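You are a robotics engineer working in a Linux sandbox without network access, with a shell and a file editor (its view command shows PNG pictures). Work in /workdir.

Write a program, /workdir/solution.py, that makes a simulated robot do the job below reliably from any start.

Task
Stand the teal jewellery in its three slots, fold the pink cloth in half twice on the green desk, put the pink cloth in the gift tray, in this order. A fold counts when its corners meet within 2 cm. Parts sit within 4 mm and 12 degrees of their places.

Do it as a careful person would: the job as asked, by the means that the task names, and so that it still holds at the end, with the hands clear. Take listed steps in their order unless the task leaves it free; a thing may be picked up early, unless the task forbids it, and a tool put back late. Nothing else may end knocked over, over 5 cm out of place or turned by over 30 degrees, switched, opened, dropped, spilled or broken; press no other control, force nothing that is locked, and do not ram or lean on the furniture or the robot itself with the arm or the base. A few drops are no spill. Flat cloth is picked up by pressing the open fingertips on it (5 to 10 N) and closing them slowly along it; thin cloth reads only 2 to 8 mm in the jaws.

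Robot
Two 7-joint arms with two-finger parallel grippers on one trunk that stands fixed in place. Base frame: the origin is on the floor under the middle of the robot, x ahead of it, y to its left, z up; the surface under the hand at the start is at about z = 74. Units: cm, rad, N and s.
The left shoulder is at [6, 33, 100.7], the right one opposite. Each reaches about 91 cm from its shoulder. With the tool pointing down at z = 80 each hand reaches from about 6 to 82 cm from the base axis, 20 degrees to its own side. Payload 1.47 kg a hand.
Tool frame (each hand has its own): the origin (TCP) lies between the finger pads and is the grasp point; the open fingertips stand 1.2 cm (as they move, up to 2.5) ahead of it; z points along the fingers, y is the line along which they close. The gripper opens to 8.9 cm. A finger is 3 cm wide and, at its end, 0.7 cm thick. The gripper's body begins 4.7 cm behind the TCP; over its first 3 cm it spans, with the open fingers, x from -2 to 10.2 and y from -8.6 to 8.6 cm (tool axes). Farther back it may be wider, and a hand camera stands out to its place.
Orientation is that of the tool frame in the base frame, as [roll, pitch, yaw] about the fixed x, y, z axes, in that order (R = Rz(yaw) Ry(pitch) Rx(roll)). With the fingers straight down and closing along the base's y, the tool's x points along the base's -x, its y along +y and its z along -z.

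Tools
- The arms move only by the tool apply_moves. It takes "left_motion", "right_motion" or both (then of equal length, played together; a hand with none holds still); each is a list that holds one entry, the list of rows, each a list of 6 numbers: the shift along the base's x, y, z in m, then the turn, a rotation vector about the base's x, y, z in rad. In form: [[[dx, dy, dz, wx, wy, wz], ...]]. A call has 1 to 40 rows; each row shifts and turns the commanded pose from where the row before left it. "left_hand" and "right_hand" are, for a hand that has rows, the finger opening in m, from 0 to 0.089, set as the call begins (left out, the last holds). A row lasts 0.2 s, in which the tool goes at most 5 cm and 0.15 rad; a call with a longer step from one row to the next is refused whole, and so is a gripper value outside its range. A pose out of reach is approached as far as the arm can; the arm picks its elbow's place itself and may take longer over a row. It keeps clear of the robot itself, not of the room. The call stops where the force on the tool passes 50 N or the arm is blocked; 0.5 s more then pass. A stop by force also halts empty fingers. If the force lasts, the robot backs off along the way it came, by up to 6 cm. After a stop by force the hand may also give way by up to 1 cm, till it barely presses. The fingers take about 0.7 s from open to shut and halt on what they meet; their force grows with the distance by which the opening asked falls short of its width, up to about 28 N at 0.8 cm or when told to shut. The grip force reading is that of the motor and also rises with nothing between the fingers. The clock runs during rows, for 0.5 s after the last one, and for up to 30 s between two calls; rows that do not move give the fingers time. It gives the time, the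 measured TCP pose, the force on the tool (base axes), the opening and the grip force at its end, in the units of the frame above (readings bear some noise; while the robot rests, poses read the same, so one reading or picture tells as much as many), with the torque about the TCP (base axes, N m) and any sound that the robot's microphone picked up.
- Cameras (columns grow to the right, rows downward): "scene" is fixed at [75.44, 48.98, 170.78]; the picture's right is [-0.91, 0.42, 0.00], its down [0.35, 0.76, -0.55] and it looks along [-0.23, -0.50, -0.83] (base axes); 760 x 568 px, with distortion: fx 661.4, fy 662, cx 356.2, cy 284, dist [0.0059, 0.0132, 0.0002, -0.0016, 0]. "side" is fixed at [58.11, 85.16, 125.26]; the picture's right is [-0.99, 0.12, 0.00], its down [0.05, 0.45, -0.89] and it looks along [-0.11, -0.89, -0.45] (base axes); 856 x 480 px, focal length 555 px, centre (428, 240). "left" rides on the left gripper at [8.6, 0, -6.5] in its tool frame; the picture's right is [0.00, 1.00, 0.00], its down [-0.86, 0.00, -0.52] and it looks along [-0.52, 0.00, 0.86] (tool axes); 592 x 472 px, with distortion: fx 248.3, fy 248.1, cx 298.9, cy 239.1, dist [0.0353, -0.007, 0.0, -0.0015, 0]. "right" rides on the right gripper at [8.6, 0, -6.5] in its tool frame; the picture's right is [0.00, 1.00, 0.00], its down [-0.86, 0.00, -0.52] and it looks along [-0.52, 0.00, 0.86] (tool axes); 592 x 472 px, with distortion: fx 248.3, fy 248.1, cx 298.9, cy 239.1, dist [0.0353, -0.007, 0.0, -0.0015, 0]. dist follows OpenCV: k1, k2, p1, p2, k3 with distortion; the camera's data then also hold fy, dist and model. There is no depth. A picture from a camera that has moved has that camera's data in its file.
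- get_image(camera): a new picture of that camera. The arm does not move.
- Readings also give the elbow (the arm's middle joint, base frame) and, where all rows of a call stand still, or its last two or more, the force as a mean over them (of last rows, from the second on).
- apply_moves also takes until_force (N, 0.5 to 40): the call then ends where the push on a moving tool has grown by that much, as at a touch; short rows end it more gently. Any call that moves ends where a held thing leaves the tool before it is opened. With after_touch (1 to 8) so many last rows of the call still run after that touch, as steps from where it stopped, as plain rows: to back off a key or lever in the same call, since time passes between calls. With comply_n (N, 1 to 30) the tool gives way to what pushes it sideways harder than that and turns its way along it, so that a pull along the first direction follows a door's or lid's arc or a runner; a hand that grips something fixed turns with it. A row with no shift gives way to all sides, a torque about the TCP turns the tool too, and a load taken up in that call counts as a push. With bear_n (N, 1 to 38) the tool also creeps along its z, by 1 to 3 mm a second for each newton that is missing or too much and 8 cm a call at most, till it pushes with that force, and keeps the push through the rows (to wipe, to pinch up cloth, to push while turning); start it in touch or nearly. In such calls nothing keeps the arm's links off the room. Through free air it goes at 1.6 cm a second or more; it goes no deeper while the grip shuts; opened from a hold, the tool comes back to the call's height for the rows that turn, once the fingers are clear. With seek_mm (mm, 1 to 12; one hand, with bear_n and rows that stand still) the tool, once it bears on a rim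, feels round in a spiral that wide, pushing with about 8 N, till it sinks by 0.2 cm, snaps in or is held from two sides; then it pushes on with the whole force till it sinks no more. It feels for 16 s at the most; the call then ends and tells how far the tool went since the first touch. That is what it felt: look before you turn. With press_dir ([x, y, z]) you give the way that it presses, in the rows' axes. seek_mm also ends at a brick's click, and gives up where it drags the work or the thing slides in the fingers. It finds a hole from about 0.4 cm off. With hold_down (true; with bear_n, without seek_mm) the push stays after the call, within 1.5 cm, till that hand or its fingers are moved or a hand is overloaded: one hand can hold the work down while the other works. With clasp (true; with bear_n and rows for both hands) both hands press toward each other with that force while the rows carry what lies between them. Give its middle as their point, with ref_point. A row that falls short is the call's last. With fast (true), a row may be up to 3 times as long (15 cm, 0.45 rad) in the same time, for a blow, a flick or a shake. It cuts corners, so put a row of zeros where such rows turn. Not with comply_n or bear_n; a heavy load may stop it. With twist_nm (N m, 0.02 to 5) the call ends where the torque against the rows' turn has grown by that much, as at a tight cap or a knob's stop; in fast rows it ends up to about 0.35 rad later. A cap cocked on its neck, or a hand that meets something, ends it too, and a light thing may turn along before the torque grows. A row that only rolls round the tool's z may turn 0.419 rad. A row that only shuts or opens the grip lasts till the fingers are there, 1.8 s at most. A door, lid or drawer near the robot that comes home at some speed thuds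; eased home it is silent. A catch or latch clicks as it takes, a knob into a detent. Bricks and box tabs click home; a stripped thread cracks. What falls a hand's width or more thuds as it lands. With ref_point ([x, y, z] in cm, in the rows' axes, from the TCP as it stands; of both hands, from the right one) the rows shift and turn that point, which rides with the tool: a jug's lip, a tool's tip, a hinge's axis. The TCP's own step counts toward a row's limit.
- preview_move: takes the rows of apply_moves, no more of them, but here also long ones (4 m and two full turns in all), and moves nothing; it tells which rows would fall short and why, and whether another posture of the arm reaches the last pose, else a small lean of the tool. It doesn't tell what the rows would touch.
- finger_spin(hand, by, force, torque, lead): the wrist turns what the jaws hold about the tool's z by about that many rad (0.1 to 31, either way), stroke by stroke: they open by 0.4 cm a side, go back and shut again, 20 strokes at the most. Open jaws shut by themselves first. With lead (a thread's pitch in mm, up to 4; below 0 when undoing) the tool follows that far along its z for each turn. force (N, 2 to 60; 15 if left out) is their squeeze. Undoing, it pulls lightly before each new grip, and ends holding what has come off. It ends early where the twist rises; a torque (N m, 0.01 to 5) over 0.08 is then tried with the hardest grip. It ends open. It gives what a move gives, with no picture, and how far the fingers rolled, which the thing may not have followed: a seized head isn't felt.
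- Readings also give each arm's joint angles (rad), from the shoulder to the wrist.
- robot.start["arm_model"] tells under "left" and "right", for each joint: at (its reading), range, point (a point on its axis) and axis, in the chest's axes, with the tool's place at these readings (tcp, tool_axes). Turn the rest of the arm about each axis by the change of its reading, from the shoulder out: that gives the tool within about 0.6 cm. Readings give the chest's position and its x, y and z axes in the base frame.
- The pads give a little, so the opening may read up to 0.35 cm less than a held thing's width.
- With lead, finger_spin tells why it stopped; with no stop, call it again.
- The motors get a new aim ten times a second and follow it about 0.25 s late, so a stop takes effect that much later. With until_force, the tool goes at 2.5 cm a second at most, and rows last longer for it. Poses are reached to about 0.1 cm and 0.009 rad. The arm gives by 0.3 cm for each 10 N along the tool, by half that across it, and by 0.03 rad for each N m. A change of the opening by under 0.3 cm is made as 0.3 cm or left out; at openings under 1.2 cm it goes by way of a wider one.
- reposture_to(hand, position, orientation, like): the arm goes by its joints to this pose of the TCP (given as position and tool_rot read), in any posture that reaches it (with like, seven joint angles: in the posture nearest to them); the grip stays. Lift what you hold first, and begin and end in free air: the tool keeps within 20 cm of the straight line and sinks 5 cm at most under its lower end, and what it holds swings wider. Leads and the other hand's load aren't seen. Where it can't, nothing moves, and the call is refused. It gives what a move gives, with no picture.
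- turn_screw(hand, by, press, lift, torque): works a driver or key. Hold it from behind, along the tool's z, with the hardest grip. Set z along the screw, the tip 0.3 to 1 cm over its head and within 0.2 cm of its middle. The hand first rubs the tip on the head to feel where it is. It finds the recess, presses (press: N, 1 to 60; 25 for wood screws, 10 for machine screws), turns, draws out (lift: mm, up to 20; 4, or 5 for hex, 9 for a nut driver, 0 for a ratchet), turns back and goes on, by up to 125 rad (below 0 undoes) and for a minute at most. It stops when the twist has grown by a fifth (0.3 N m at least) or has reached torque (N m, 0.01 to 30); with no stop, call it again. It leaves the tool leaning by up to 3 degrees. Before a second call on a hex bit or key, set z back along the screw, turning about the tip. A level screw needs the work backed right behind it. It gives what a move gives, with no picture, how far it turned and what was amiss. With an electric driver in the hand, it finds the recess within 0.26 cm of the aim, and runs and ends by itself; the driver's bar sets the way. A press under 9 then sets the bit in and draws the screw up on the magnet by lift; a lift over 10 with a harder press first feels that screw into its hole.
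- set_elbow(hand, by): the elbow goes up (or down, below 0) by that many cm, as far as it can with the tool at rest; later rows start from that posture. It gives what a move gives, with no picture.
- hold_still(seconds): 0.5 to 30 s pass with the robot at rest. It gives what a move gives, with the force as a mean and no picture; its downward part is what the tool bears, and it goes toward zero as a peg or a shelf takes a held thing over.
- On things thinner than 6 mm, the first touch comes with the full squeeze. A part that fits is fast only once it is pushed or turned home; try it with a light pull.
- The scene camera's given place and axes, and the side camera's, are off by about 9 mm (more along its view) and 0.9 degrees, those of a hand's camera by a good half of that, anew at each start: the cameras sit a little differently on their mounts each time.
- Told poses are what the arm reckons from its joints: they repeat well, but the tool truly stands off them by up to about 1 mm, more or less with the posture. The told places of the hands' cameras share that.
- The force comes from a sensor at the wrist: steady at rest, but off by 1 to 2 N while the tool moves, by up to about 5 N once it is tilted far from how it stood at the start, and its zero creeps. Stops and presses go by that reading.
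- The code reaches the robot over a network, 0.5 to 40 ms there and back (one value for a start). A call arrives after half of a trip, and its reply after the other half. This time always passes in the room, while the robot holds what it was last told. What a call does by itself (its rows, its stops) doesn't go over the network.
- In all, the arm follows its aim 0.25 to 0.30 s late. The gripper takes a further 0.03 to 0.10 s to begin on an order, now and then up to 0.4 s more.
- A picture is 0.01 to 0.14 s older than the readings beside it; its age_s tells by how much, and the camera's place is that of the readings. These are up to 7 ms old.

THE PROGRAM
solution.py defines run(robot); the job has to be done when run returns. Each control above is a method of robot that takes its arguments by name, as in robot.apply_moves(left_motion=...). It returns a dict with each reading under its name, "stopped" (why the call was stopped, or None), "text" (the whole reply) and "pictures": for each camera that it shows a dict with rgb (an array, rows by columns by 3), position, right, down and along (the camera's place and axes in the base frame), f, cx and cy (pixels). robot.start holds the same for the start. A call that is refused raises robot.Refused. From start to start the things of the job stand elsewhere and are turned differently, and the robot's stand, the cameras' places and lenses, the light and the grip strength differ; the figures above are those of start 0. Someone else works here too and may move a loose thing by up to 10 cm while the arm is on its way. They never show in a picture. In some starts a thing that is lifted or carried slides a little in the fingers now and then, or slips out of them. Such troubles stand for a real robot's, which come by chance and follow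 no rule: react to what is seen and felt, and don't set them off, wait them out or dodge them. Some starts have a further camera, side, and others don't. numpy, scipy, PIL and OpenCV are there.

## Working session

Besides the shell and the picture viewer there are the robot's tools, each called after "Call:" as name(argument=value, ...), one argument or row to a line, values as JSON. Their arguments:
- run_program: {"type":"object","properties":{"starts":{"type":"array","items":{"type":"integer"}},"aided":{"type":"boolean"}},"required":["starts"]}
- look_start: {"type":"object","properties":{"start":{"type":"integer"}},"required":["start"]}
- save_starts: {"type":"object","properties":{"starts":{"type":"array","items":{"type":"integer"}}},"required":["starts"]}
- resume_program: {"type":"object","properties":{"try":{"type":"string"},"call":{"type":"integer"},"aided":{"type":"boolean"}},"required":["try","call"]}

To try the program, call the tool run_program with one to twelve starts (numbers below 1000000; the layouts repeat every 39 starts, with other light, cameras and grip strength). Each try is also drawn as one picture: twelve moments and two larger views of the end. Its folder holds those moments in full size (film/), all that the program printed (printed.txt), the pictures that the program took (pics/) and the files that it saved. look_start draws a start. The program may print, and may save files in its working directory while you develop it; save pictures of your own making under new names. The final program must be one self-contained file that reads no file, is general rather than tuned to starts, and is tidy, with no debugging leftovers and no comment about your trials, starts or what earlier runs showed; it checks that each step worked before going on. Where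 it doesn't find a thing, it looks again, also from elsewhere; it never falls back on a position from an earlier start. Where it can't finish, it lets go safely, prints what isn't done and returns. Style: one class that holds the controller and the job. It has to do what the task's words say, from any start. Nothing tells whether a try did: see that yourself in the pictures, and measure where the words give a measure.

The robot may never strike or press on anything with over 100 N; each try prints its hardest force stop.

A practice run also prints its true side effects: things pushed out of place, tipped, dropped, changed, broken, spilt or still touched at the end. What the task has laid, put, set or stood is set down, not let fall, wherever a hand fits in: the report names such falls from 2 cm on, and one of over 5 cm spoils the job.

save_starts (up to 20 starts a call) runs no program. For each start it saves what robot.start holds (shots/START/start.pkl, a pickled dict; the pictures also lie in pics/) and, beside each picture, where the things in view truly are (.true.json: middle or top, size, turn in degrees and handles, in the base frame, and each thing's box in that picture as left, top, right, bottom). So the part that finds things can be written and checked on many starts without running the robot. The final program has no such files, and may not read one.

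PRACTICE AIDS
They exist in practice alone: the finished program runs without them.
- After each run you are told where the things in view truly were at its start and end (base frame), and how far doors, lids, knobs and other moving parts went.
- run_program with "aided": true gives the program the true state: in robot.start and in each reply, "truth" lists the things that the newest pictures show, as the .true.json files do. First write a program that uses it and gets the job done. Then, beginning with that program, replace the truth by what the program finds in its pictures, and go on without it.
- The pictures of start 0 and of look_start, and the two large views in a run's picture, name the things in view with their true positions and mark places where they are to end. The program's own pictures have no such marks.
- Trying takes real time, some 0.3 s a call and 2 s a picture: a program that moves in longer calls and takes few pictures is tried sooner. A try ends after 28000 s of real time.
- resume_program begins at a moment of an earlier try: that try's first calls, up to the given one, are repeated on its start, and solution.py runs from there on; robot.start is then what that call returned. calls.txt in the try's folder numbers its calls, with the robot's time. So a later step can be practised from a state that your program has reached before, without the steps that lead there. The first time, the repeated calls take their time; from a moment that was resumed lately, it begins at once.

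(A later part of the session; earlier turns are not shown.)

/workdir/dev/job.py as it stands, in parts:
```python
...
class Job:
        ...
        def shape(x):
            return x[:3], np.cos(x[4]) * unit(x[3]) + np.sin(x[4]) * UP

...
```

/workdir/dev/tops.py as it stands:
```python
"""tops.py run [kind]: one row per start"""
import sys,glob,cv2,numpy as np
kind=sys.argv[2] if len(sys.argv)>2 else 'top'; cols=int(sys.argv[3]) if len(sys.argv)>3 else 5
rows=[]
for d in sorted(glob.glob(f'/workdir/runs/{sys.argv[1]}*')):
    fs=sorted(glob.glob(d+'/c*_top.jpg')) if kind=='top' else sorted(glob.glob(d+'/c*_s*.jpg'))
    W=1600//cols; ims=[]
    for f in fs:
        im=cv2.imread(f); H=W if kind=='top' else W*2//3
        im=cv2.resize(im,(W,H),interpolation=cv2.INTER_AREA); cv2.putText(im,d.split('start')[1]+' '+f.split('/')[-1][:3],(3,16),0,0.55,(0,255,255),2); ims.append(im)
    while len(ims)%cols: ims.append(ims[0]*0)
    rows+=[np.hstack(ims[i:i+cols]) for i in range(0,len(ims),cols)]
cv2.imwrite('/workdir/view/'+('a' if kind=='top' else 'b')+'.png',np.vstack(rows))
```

```bash
cd /workdir; python3 dev/tops.py 036 top 8; for d in runs/036*; do echo $d; grep -hE 'NEAT|TOP|tray seen|Error' $d/log.txt | sed -E 's/\[\[.*\]\]//' | cut -c1-130; done
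```

```text
runs/036_start100
  54.9 #30 TOP 1 0.2  [10.2, 17.0, 5.0, 19.2, 21.0, 13.1]
  54.9 #30 NEAT 0 [ -5.41 -16.5  -12.96 -22.39] [0.46 2.61 0.6  0.22]
  94.2 #49 TOP 2 0.53  [17.7, 27.2, 12.6, 20.6, 28.0, 27.9]
  94.2 #49 NEAT 0 [ -2.82  -8.89  -7.01 -11.36] [1.41 1.88 0.33 0.9 ]
 134.7 #68 TOP 3 0.46  [20.1, 27.6, 11.6, 19.6, 9.4, 32.7]
 134.7 #68 NEAT 0 [-10.34 -12.51   6.63 -10.27] [2.02 1.24 3.66 3.34]
 170.0 #87 TOP 4 0.78  [18.6, 24.4, 22.3, 29.0, 32.6, 34.4]
 170.0 #87 NEAT 0 [-5.54 -3.36  0.57 -4.28] [1.16 1.55 0.7  0.78]
 204.5 #106 TOP 5 0.82  [22.5, 28.9, 22.5, 25.6, 34.3, 36.2]
 204.5 #106 NEAT 0 [ 0.04 -4.08 -2.74 -3.5 ] [1.33 1.64 0.56 0.39]
 237.7 #125 TOP 6 0.83  [20.9, 25.7, 21.2, 28.5, 32.9, 35.6]
 237.7 #125 NEAT 0 [-3.08 -3.28  0.48 -3.45] [1.64 1.8  0.37 0.96]
 272.5 #144 TOP 7 0.79  [22.2, 27.9, 21.5, 24.8, 33.4, 35.0]
 272.5 #144 NEAT 0 [-0.38 -4.4  -1.69 -5.87] [0.3  1.83 1.07 0.75]
 305.1 #163 TOP 8 0.81  [20.4, 25.8, 23.9, 28.6, 35.4, 34.6]
 305.1 #163 NEAT 0 [-3.97 -3.48  0.63 -3.93] [0.37 1.92 0.8  0.74]
 340.8 #182 TOP 9 0.75  [21.4, 28.0, 24.6, 25.1, 34.6, 35.5]
 340.8 #182 NEAT 0 [-5.57 -5.06 -1.41 -3.29] [1.04 1.83 0.81 1.  ]
 376.5 #201 TOP 10 0.79  [21.3, 25.4, 21.8, 28.4, 34.3, 34.5]
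 376.5 #201 NEAT 0 [-6.53 -3.02  0.85 -3.52] [0.29 1.34 0.99 0.93]
 412.6 #220 TOP 11 0.78  [20.9, 28.2, 26.5, 25.2, 35.9, 35.3]
 412.6 #220 NEAT 0 [-1.28 -5.09 -2.18 -4.72] [0.8  1.61 0.31 0.23]
 446.4 #239 TOP 12 0.81  [20.9, 25.8, 24.0, 28.4, 35.9, 34.4]
 446.4 #239 NEAT 0 [-4.63 -3.72  0.04 -2.72] [0.69 0.77 0.77 0.54]
    raise RuntimeError("the cloth could not be folded neatly")
RuntimeError: the cloth could not be folded neatly
runs/036_start101
  53.5 #30 TOP 1 0.19  [10.9, 16.6, 3.3, 19.7, 21.7, 13.6]
  53.5 #30 NEAT 0 [ -6.53 -15.85 -13.66 -24.48] [0.66 0.99 0.54 0.7 ]
  88.4 #49 TOP 2 0.26  [2.1, 26.2, 6.5, 21.3, 25.4, 21.7]
  88.4 #49 NEAT 0 [ -2.1  -20.24  -9.34 -18.97] [1.54 0.2  0.43 1.11]
 125.8 #68 TOP 3 0.34  [1.6, 26.8, 11.0, 21.2, 26.3, 20.9]
 125.8 #68 NEAT 0 [ -3.22 -15.98  -4.23 -19.83] [0.38 0.39 2.5  0.71]
 135.7 #74 TOP 4 0.34  [1.6, 26.8, 11.0, 21.2, 26.3, 20.9]
 135.7 #74 NEAT 0 [ -3.21 -16.12  -4.53 -19.54] [0.4  0.3  2.5  0.27]
 144.5 #80 TOP 5 0.34  [1.6, 26.8, 11.0, 21.2, 26.3, 20.9]
 144.5 #80 NEAT 0 [ -3.27 -16.1   -4.63 -19.67] [0.39 0.25 2.48 0.28]
 154.1 #86 TOP 6 0.34  [1.6, 26.8, 11.0, 21.2, 26.3, 20.9]
 154.1 #86 NEAT 0 [ -3.68 -15.99  -3.93 -19.82] [0.45 0.25 2.59 0.75]
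 162.8 #92 TOP 7 0.34  [1.6, 26.8, 11.0, 21.2, 26.3, 20.9]
 162.8 #92 NEAT 0 [ -3.28 -16.24  -4.68 -19.53] [0.41 0.27 2.39 0.28]
 173.2 #98 TOP 8 0.34  [1.6, 26.8, 11.0, 21.2, 26.3, 20.9]
 173.2 #98 NEAT 0 [ -3.75 -15.99  -3.76 -19.75] [0.37 0.21 2.68 0.78]
 183.4 #104 TOP 9 0.34  [1.6, 26.8, 11.0, 21.2, 26.3, 20.9]
 183.4 #104 NEAT 0 [ -3.2  -16.27  -4.57 -19.43] [0.39 0.38 2.4  0.26]
 192.2 #110 TOP 10 0.34  [1.6, 26.8, 11.0, 21.2, 26.3, 20.9]
 192.2 #110 NEAT 0 [ -3.66 -16.12  -4.55 -19.63] [0.42 0.21 2.54 0.25]
 201.3 #116 TOP 11 0.34  [1.6, 26.8, 11.0, 21.2, 26.3, 20.9]
 201.3 #116 NEAT 0 [ -3.57 -16.01  -3.97 -19.58] [0.4  0.23 2.58 0.72]
 210.3 #122 TOP 12 0.34  [1.6, 26.8, 11.0, 21.2, 26.3, 20.9]
 210.3 #122 NEAT 0 [ -3.61 -16.27  -4.12 -19.57] [0.46 0.24 2.38 0.81]
    raise RuntimeError("the cloth could not be folded neatly")
RuntimeError: the cloth could not be folded neatly
runs/036_start105
  51.4 #30 TOP 1 0.17  [11.1, 14.4, 4.9, 20.1, 20.3, 11.7]
  51.4 #30 NEAT 0 [ -5.25 -13.8  -14.78 -25.05] [0.23 5.01 0.38 0.23]
  61.5 #36 TOP 2 0.17  [11.1, 14.4, 4.9, 20.1, 20.3, 11.7]
  61.5 #36 NEAT 0 [ -3.08 -11.64 -14.99 -25.28] [0.2  7.07 0.33 0.2 ]
  72.3 #42 TOP 3 0.17  [11.1, 14.4, 4.9, 20.1, 20.3, 11.7]
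  72.3 #42 NEAT 0 [ -4.6  -13.4  -14.42 -25.09] [0.2  5.56 0.49 0.27]
  83.6 #48 TOP 4 0.17  [11.1, 14.4, 4.9, 20.1, 20.3, 11.7]
  83.6 #48 NEAT 0 [ -4.32 -13.15 -14.28 -25.03] [0.21 5.78 0.44 0.37]
  95.2 #54 TOP 5 0.17  [11.1, 14.4, 4.9, 20.1, 20.3, 11.7]
  95.2 #54 NEAT 0 [ -2.37 -11.2  -14.71 -25.14] [0.21 7.8  0.49 0.32]
 106.7 #60 TOP 6 0.17  [11.1, 14.4, 4.9, 20.1, 20.3, 11.7]
 106.7 #60 NEAT 0 [ -1.36  -9.95 -14.63 -25.65] [0.2  8.72 0.34 0.22]
 118.3 #66 TOP 7 0.17  [11.1, 14.4, 4.9, 20.1, 20.3, 11.7]
 118.3 #66 NEAT 0 [ -4.04 -12.78 -14.99 -25.  ] [0.22 6.17 0.4  0.24]
 129.2 #72 TOP 8 0.17  [11.1, 14.4, 4.9, 20.1, 20.3, 11.7]
 129.2 #72 NEAT 0 [ -1.46 -10.31 -14.25 -25.76] [0.21 8.57 0.35 0.35]
 140.8 #78 TOP 9 0.17  [11.1, 14.4, 4.9, 20.1, 20.3, 11.7]
 140.8 #78 NEAT 0 [ -0.75  -9.35 -16.03 -25.51] [0.22 9.28 0.29 0.3 ]
 152.6 #84 TOP 10 0.17  [11.1, 14.4, 4.9, 20.1, 20.3, 11.7]
 152.6 #84 NEAT 0 [ -2.65 -11.32 -15.23 -25.27] [0.22 7.45 0.31 0.21]
 163.6 #90 TOP 11 0.17  [11.1, 14.4, 4.9, 20.1, 20.3, 11.7]
 163.6 #90 NEAT 0 [ -1.35 -10.01 -15.17 -25.48] [0.22 8.82 0.42 0.2 ]
 174.3 #96 TOP 12 0.17  [11.1, 14.4, 4.9, 20.1, 20.3, 11.7]
 174.3 #96 NEAT 0 [ -4.18 -12.91 -14.69 -25.2 ] [0.21 5.89 0.36 0.21]
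    raise RuntimeError("the cloth could not be folded neatly")
RuntimeError: the cloth could not be folded neatly
runs/036_start113
  51.6 #30 TOP 1 0.2  [11.0, 15.7, 3.0, 18.8, 20.9, 12.7]
  51.6 #30 NEAT 0 [ -2.76 -11.26 -13.87 -24.56] [0.4  6.08 0.24 0.2 ]
  89.2 #49 TOP 2 0.69  [26.1, 29.4, 18.2, 20.0, 32.8, 32.3]
  89.2 #49 NEAT 0 [  1.79  -2.95  -3.38 -11.79] [1.08 1.62 3.06 0.5 ]
 124.4 #68 TOP 3 0.91  [27.3, 26.0, 23.0, 28.1, 40.2, 33.3]
 124.4 #68 NEAT 0 [-1.64 -0.42 -0.13 -2.24] [0.71 1.28 0.81 1.23]
    raise RuntimeError("there is no room to spread the cloth")
RuntimeError: there is no room to spread the cloth
```

View /workdir/view/a.png

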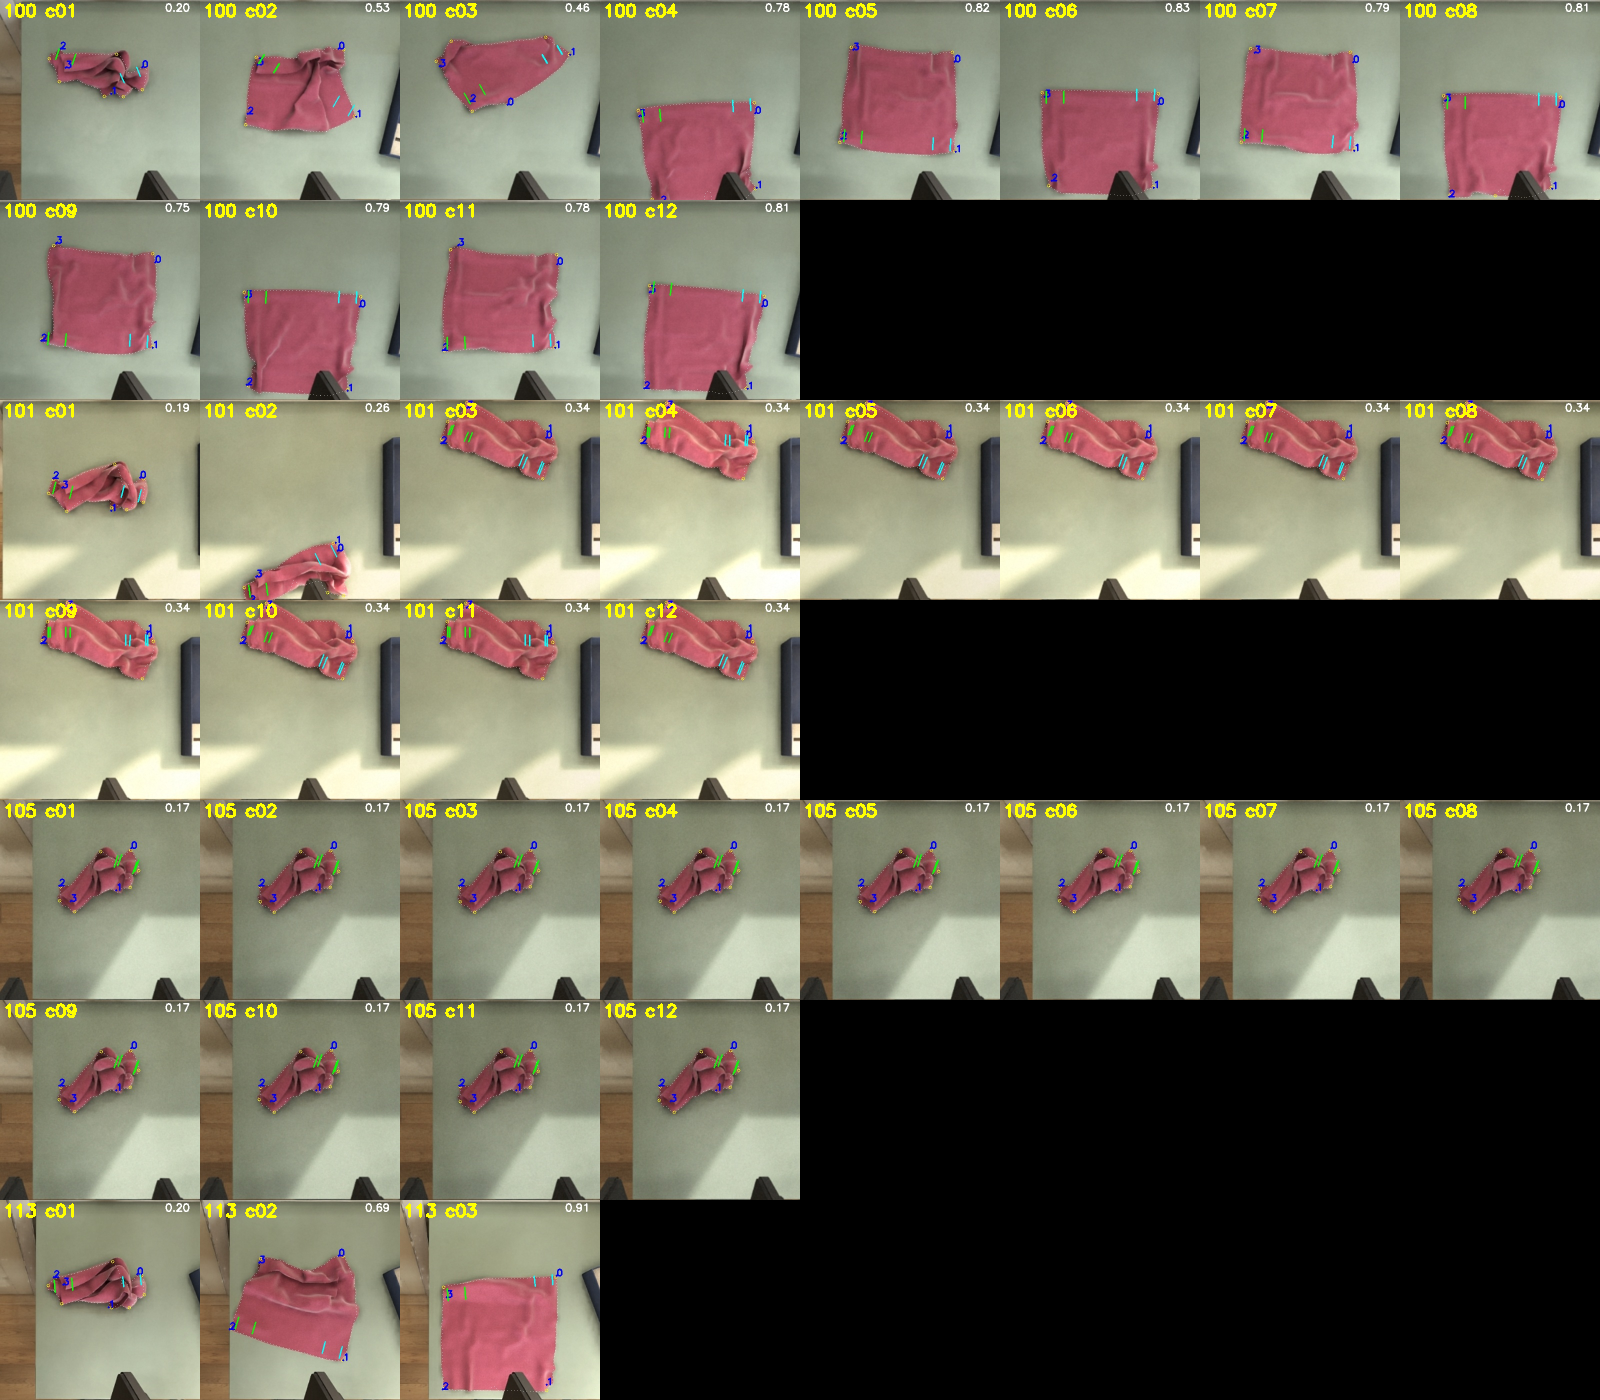

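```bash
cd /workdir; grep -hE 'peek|span' runs/036_start100/log.txt | cut -c1-220 | head -14; echo; sed -n '/#68 TOP/,/#74 TOP/p' runs/036_start101/log.txt | grep -v TOP | cut -c1-220 | head -8; echo;  sed -n '/#30 TOP/,/#36 TOP/p' runs/036_start105/log.txt | grep -v TOP| cut -c1-220 | head -7; grep -E 'bench|mount' runs/036_start113/log.txt | cut -c1-100; python3 - <<'E'
import cv2,numpy as np
ims=[cv2.resize(cv2.imread(f'/workdir/runs/036_start100/c{k:02d}_top.jpg')[50:400,40:360],None,fx=1.65,fy=1.65,interpolation=cv2.INTER_CUBIC) for k in (4,5,11)]
cv2.imwrite('/workdir/view/a.png',np.hstack(ims))
E
```

```text
  77.7 #39 span 18.56 [ 0.8 -2.2 -0.2] [-0.4  2.4 -0.1]
  79.9 #40 peek [[51.6, -5.1, 99.3], [45.7, -5.7, 88.9], [51.5, 18.0, 84.4], [50.8, 16.3, 104.4]] [ 52.06  16.28 103.1    0.  ] [ 52.07  -2.37 102.95   0.  ]
 117.9 #58 span 26.96 [ 0.1 -2.2 -0.6] [0.  2.3 0.1]
 119.3 #59 peek [[52.7, 6.0, 84.6], [51.3, -8.4, 101.7], [45.5, 13.3, 90.3], [49.6, 20.6, 103.6]] [ 51.86  20.49 102.93   0.  ] [ 51.85  -6.65 102.94   0.  ]
 154.3 #77 span 19.79 [ 0.3 -2.4 -0.2] [0.1 2.8 0. ]
 156.5 #78 peek [[88.5, -4.6, 81.9], [85.0, -5.0, 102.4], [82.7, 15.8, 99.0], [88.7, 22.2, 86.4]] [ 86.17  17.11 103.95   0.63] [ 85.98  -3.05 104.14   0.72]
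 188.9 #96 span 20.28 [ 0.2 -2.2 -0.5] [0.1 2.5 0.4]
 190.5 #97 peek [[49.6, -3.4, 101.6], [49.7, -6.5, 82.7], [50.4, 21.4, 82.7], [53.5, 18.3, 101.7]] [ 51.93  17.22 103.03  -0.  ] [ 51.96  -3.25 102.99  -0.01]
 223.6 #115 span 19.5 [ 0.7 -2.8 -0.2] [-0.1  2.7  0.2]
 225.1 #116 peek [[85.3, -7.9, 85.3], [85.7, -4.1, 102.1], [87.1, 16.3, 100.9], [88.2, 17.8, 82.7]] [ 86.18  16.99 104.03   0.64] [ 86.11  -3.17 104.19   0.72]
 256.8 #134 span 20.21 [ 0.3 -1.6 -0.7] [0.1 2.2 0.3]
 258.2 #135 peek [[49.4, -3.7, 101.6], [48.3, -5.8, 82.3], [51.4, 20.1, 84.0], [52.8, 18.3, 101.7]] [ 51.92  17.2  103.05  -0.  ] [ 51.91  -3.21 103.    -0.  ]
 290.5 #153 span 19.15 [ 0.5 -2.2 -0.4] [-0.1  2.6  0.3]
 292.0 #154 peek [[84.5, -5.2, 84.6], [85.3, -3.8, 101.6], [84.8, 19.1, 101.1], [86.9, 20.9, 85.9]] [ 86.25  16.82 104.     0.63] [ 86.15  -3.02 104.04   0.71]

 125.8 #68 NEAT 0 [ -3.22 -15.98  -4.23 -19.83] [0.38 0.39 2.5  0.71]
 125.8 #68 pair 0.34 [65.35 -0.8   1.7 ] [75.23 24.44  1.95]
    129.9 #69 apply l n11 [72.1  20.87 82.91] F [0.5 0.5 0.1] w 4.37 0.1 q [-0.01  0.6   0.22  1.92  0.23  0.04 -0.46] 
    129.9 #69 apply r n11 [67.76  1.65 82.67] F [ 0.1 -0.4  0.3] w 4.45 0.1 q [ 0.56  0.97 -0.05  1.   -0.03  1.11  0.92] 
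 129.9 #69 PINCH [] 4.37 4.45
    131.3 #70 apply l n3 [72.24 20.09 82.93] F [1.1 0.4 0.1] w 4.95 0.1 q [-0.01  0.61  0.23  1.9   0.23  0.05 -0.46] 
 131.3 #70 PINCH [] 4.95
    133.2 #71 apply r n3 [67.78  2.21 82.49] F [0.1 0.1 0.4] w 5.03 0.0 q [ 0.56  1.   -0.05  0.95 -0.03  1.14  0.92] 

  51.4 #30 NEAT 0 [ -5.25 -13.8  -14.78 -25.05] [0.23 5.01 0.38 0.23]
     54.3 #31 apply r n10 [ 34.03 -38.12 103.94] F [-0.1  0.2 -0.1] w 8.84 0.0 q [ 0.53 -0.8  -0.5   2.4  -0.35  1.48  0.2 ] 
     57.3 #32 apply l n10 [57.08 14.74 82.49] F [ 0.2  0.1 -0.3] w 4.4 0.1 q [ 0.52  0.42 -0.19  1.92  0.1   0.81 -0.05] 
  57.3 #32 PINCH [] 4.4
     58.6 #33 apply l n3 [57.02 15.21 82.58] F [ 0.   0.  -0.2] w 5.03 0.1 q [ 0.51  0.41 -0.19  1.93  0.1   0.81 -0.06] 
  58.6 #33 PINCH [] 5.03
     61.5 #34 apply l n11 [ 35.03  23.32 103.94] F [-0.1 -0.1 -0.2] w 8.88 0.1 q [ 0.48 -1.07 -0.01  2.8  -0.32  0.92  0.6 ] 
  19.9 #13 mount {'left': array([ 0.04,  0.45, -0.02, -0.  ,  0.  ,  0.01]), 'right': array([ 0.18, 
  48.8 #27 bench [44.86 21.35 74.  ]
```

View /workdir/view/a.png

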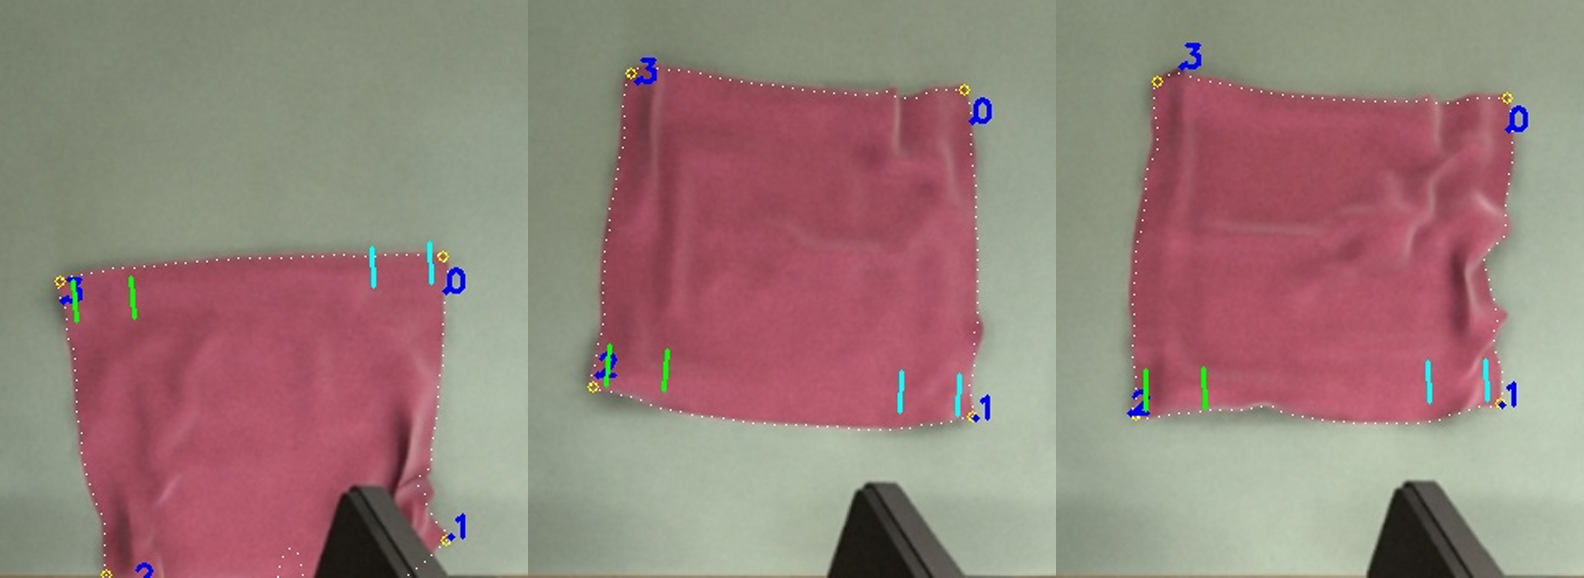

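```bash
cd /workdir; ls runs/036_start100/film | head -30 | tr '\n' ' '; python3 - <<'E'
import cv2,numpy as np
ims=[cv2.imread(f'/workdir/runs/036_start100/p{k:03d}_right.jpg') for k in range(1,60) if __import__('os').path.exists(f'/workdir/runs/036_start100/p{k:03d}_right.jpg')]
print(len(ims))
E
grep -E 'pic ' runs/036_start100/log.txt | tail -24 | awk '{printf "%s:%s:%s ",$2,$4,$5}'
```

```text
00_0s.png 01_26s.png 02_51s.png 03_80s.png 04_106s.png 05_139s.png 06_165s.png 07_208s.png 08_258s.png 09_323s.png 10_403s.png 11_479s.png 19
#29:13:left #30:14:right #48:15:left #49:16:right #67:17:left #68:18:right #86:19:left #87:20:right #105:21:left #106:22:right #124:23:left #125:24:right #143:25:left #144:26:right #162:27:left #163:28:right #181:29:left #182:30:right #200:31:left #201:32:right #219:33:left #220:34:right #238:35:left #239:36:right 
```

View /workdir/runs/036_start100/film.png

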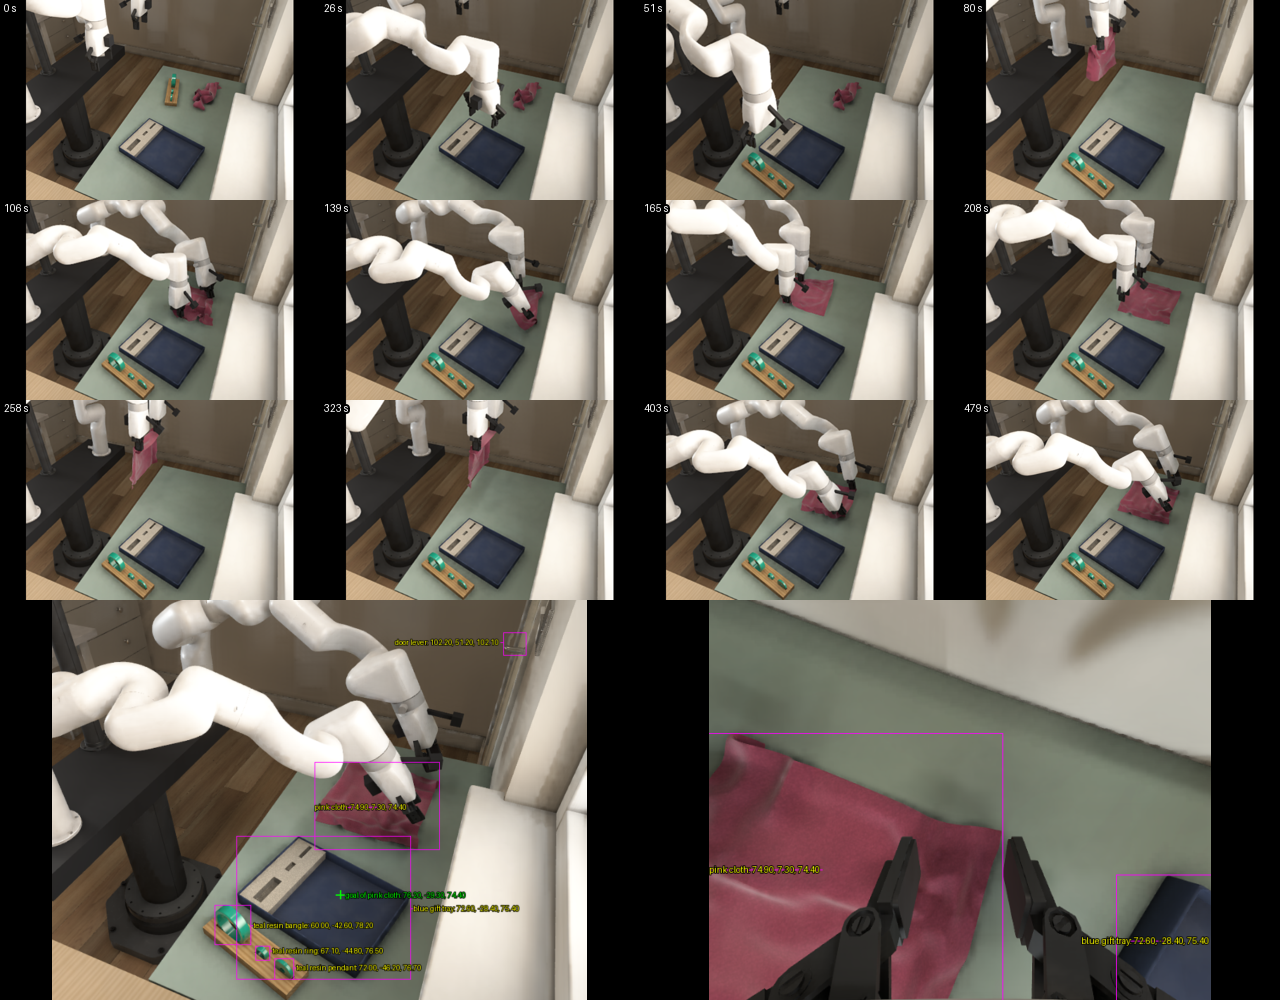

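```bash
cd /workdir; python3 - <<'E'
import cv2,numpy as np
d='/workdir/runs/036_start100/'
a=cv2.imread(d+'film/08_258s.png'); print(a.shape)
h,w=a.shape[:2]
ims=[cv2.resize(cv2.imread(d+'film/'+f)[int(.1*h):int(.5*h),int(.3*w):int(.6*w)],(450,450),interpolation=cv2.INTER_CUBIC) for f in ('08_258s.png','09_323s.png')]
b=cv2.imread(d+'p022_right.jpg'); g=b[...,2].astype(float)
b=cv2.resize(b[90:360,40:420],(640,450),interpolation=cv2.INTER_CUBIC)
b=np.clip((b.astype(float)-[60,50,110])*3+100,0,255).astype(np.uint8)
cv2.imwrite('/workdir/view/a.png',np.hstack(ims+[b]))
E
```

```text
(400, 640, 3)
```

View /workdir/view/a.png

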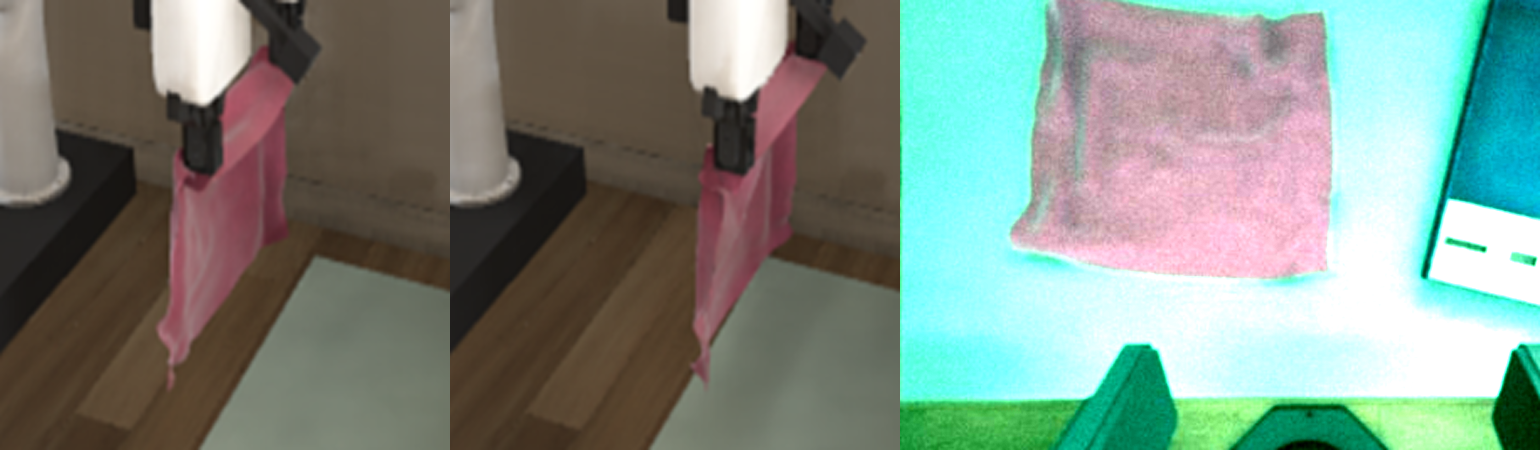

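```bash
cd /workdir; sed -n '/#68 TOP/,$p' runs/036_start113/log.txt | grep -E '^   [0-9 ]|span|PINCH' | sed -E 's/q \[.*\]//' | cut -c1-150 | sed -n 5,20p; grep -hE 'peek|span' runs/036_start113/log.txt | cut -c1-220; grep -hE 'peek' runs/028_start104/log.txt | cut -c1-220 | head -3
```

```text
    130.9 #71 apply l n2 [71.45 31.58 76.73] F [0.2 0.1 0.2] w 4.39 0.0  
    130.9 #71 apply r n2 [73.5  9.6 77.1] F [ 0.  -0.3  0. ] w 4.44 0.1  
    132.0 #72 apply l n3 [71.54 31.59 76.48] F [-1.   0.1  7.4] w 4.44 1.0  
    132.0 #72 apply r n3 [73.54  9.66 76.81] F [ 0.3 -0.5  5.6] w 4.49 0.8  
    137.6 #73 apply l n1 [71.67 31.34 76.63] F [ 0.3 -2.   6.9] w 0.32 7.5  
    137.6 #73 apply r n1 [73.5   9.93 76.91] F [0.  2.  7.2] w 0.12 1.3  
    138.9 #74 apply l n4 [71.39 31.52 78.39] F [ 0.5 -0.1  0. ] w 0.2 4.1  
    138.9 #74 apply r n4 [73.42  9.56 78.62] F [ 0.3 -0.1 -0.4] w 0.07 0.0  
 138.9 #74 PINCH ['left', 'right'] 0.2 0.07
    140.1 #75 apply l n3 [71.36 31.62 86.36] F [ 0.3  0.1 -0.5] w 0.2 4.8  
    140.1 #75 apply r n3 [73.41  9.57 86.48] F [ 0.6 -0.1 -0.9] w 0.07 0.0  
    142.6 #76 apply l n10 [ 54.85  31.52 107.51] F [ 0.4 -0.1  0. ] w 0.2 4.7  
    142.6 #76 apply r n10 [ 55.43  10.63 107.76] F [ 0.2  0.  -0.5] w 0.07 0.0  
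    149.6 #77 apply l n32 [ 54.9   39.55 107.52] F [ 0.5  0.1 -0.1] w 0.2 4.5  
    149.6 #77 apply r n32 [ 55.44   2.7  107.75] F [ 0.3 -0.1  0. ] w 0.07 0.2  
 149.6 #77 span 35.55 [ 0.5  0.1 -0.1] [ 0.3 -0.1  0. ]
  73.3 #39 span 19.7 [-0.1 -1.9  0. ] [ 0.4  1.7 -0.1]
  74.7 #40 peek [[46.1, 12.0, 99.6], [41.1, 9.7, 81.6], [45.6, 37.3, 87.8], [47.3, 31.2, 104.9]] [ 46.86  31.21 102.99   0.  ] [ 46.96  11.41 102.92   0.  ]
 108.6 #58 span 20.37 [ 0.3 -1.8  0. ] [ 0.   1.7 -0.2]
 110.7 #59 peek [[84.6, 8.7, 82.6], [84.7, 11.3, 101.8], [84.3, 32.5, 101.6], [86.6, 34.9, 83.3]] [ 84.81  31.6  104.16   0.77] [ 84.7   10.7  104.15   0.79]
 149.6 #77 span 35.55 [ 0.5  0.1 -0.1] [ 0.3 -0.1  0. ]
    self.lay_out(grips(span), start, end, CLOTH - 2.7)
 144.0 #11 peek [[65.8, 7.2, 76.2], [68.5, 6.6, 76.5], [68.8, 35.2, 77.1], [66.5, 34.0, 76.8]] [68.   32.42 89.35] [68.    8.9  89.35]
 148.9 #13 peek [[52.3, 5.7, 74.1], [52.4, 6.3, 74.1], [52.4, 35.1, 74.1], [52.3, 34.1, 74.1]] [39.99 32.47 75.6 ] [39.39  8.93 75.48]
 185.2 #30 peek [[58.7, 12.4, 74.1], [69.1, 7.6, 75.8], [69.5, 8.2, 75.9], [66.9, 23.8, 74.1]] [67.9  13.68 89.33]
```

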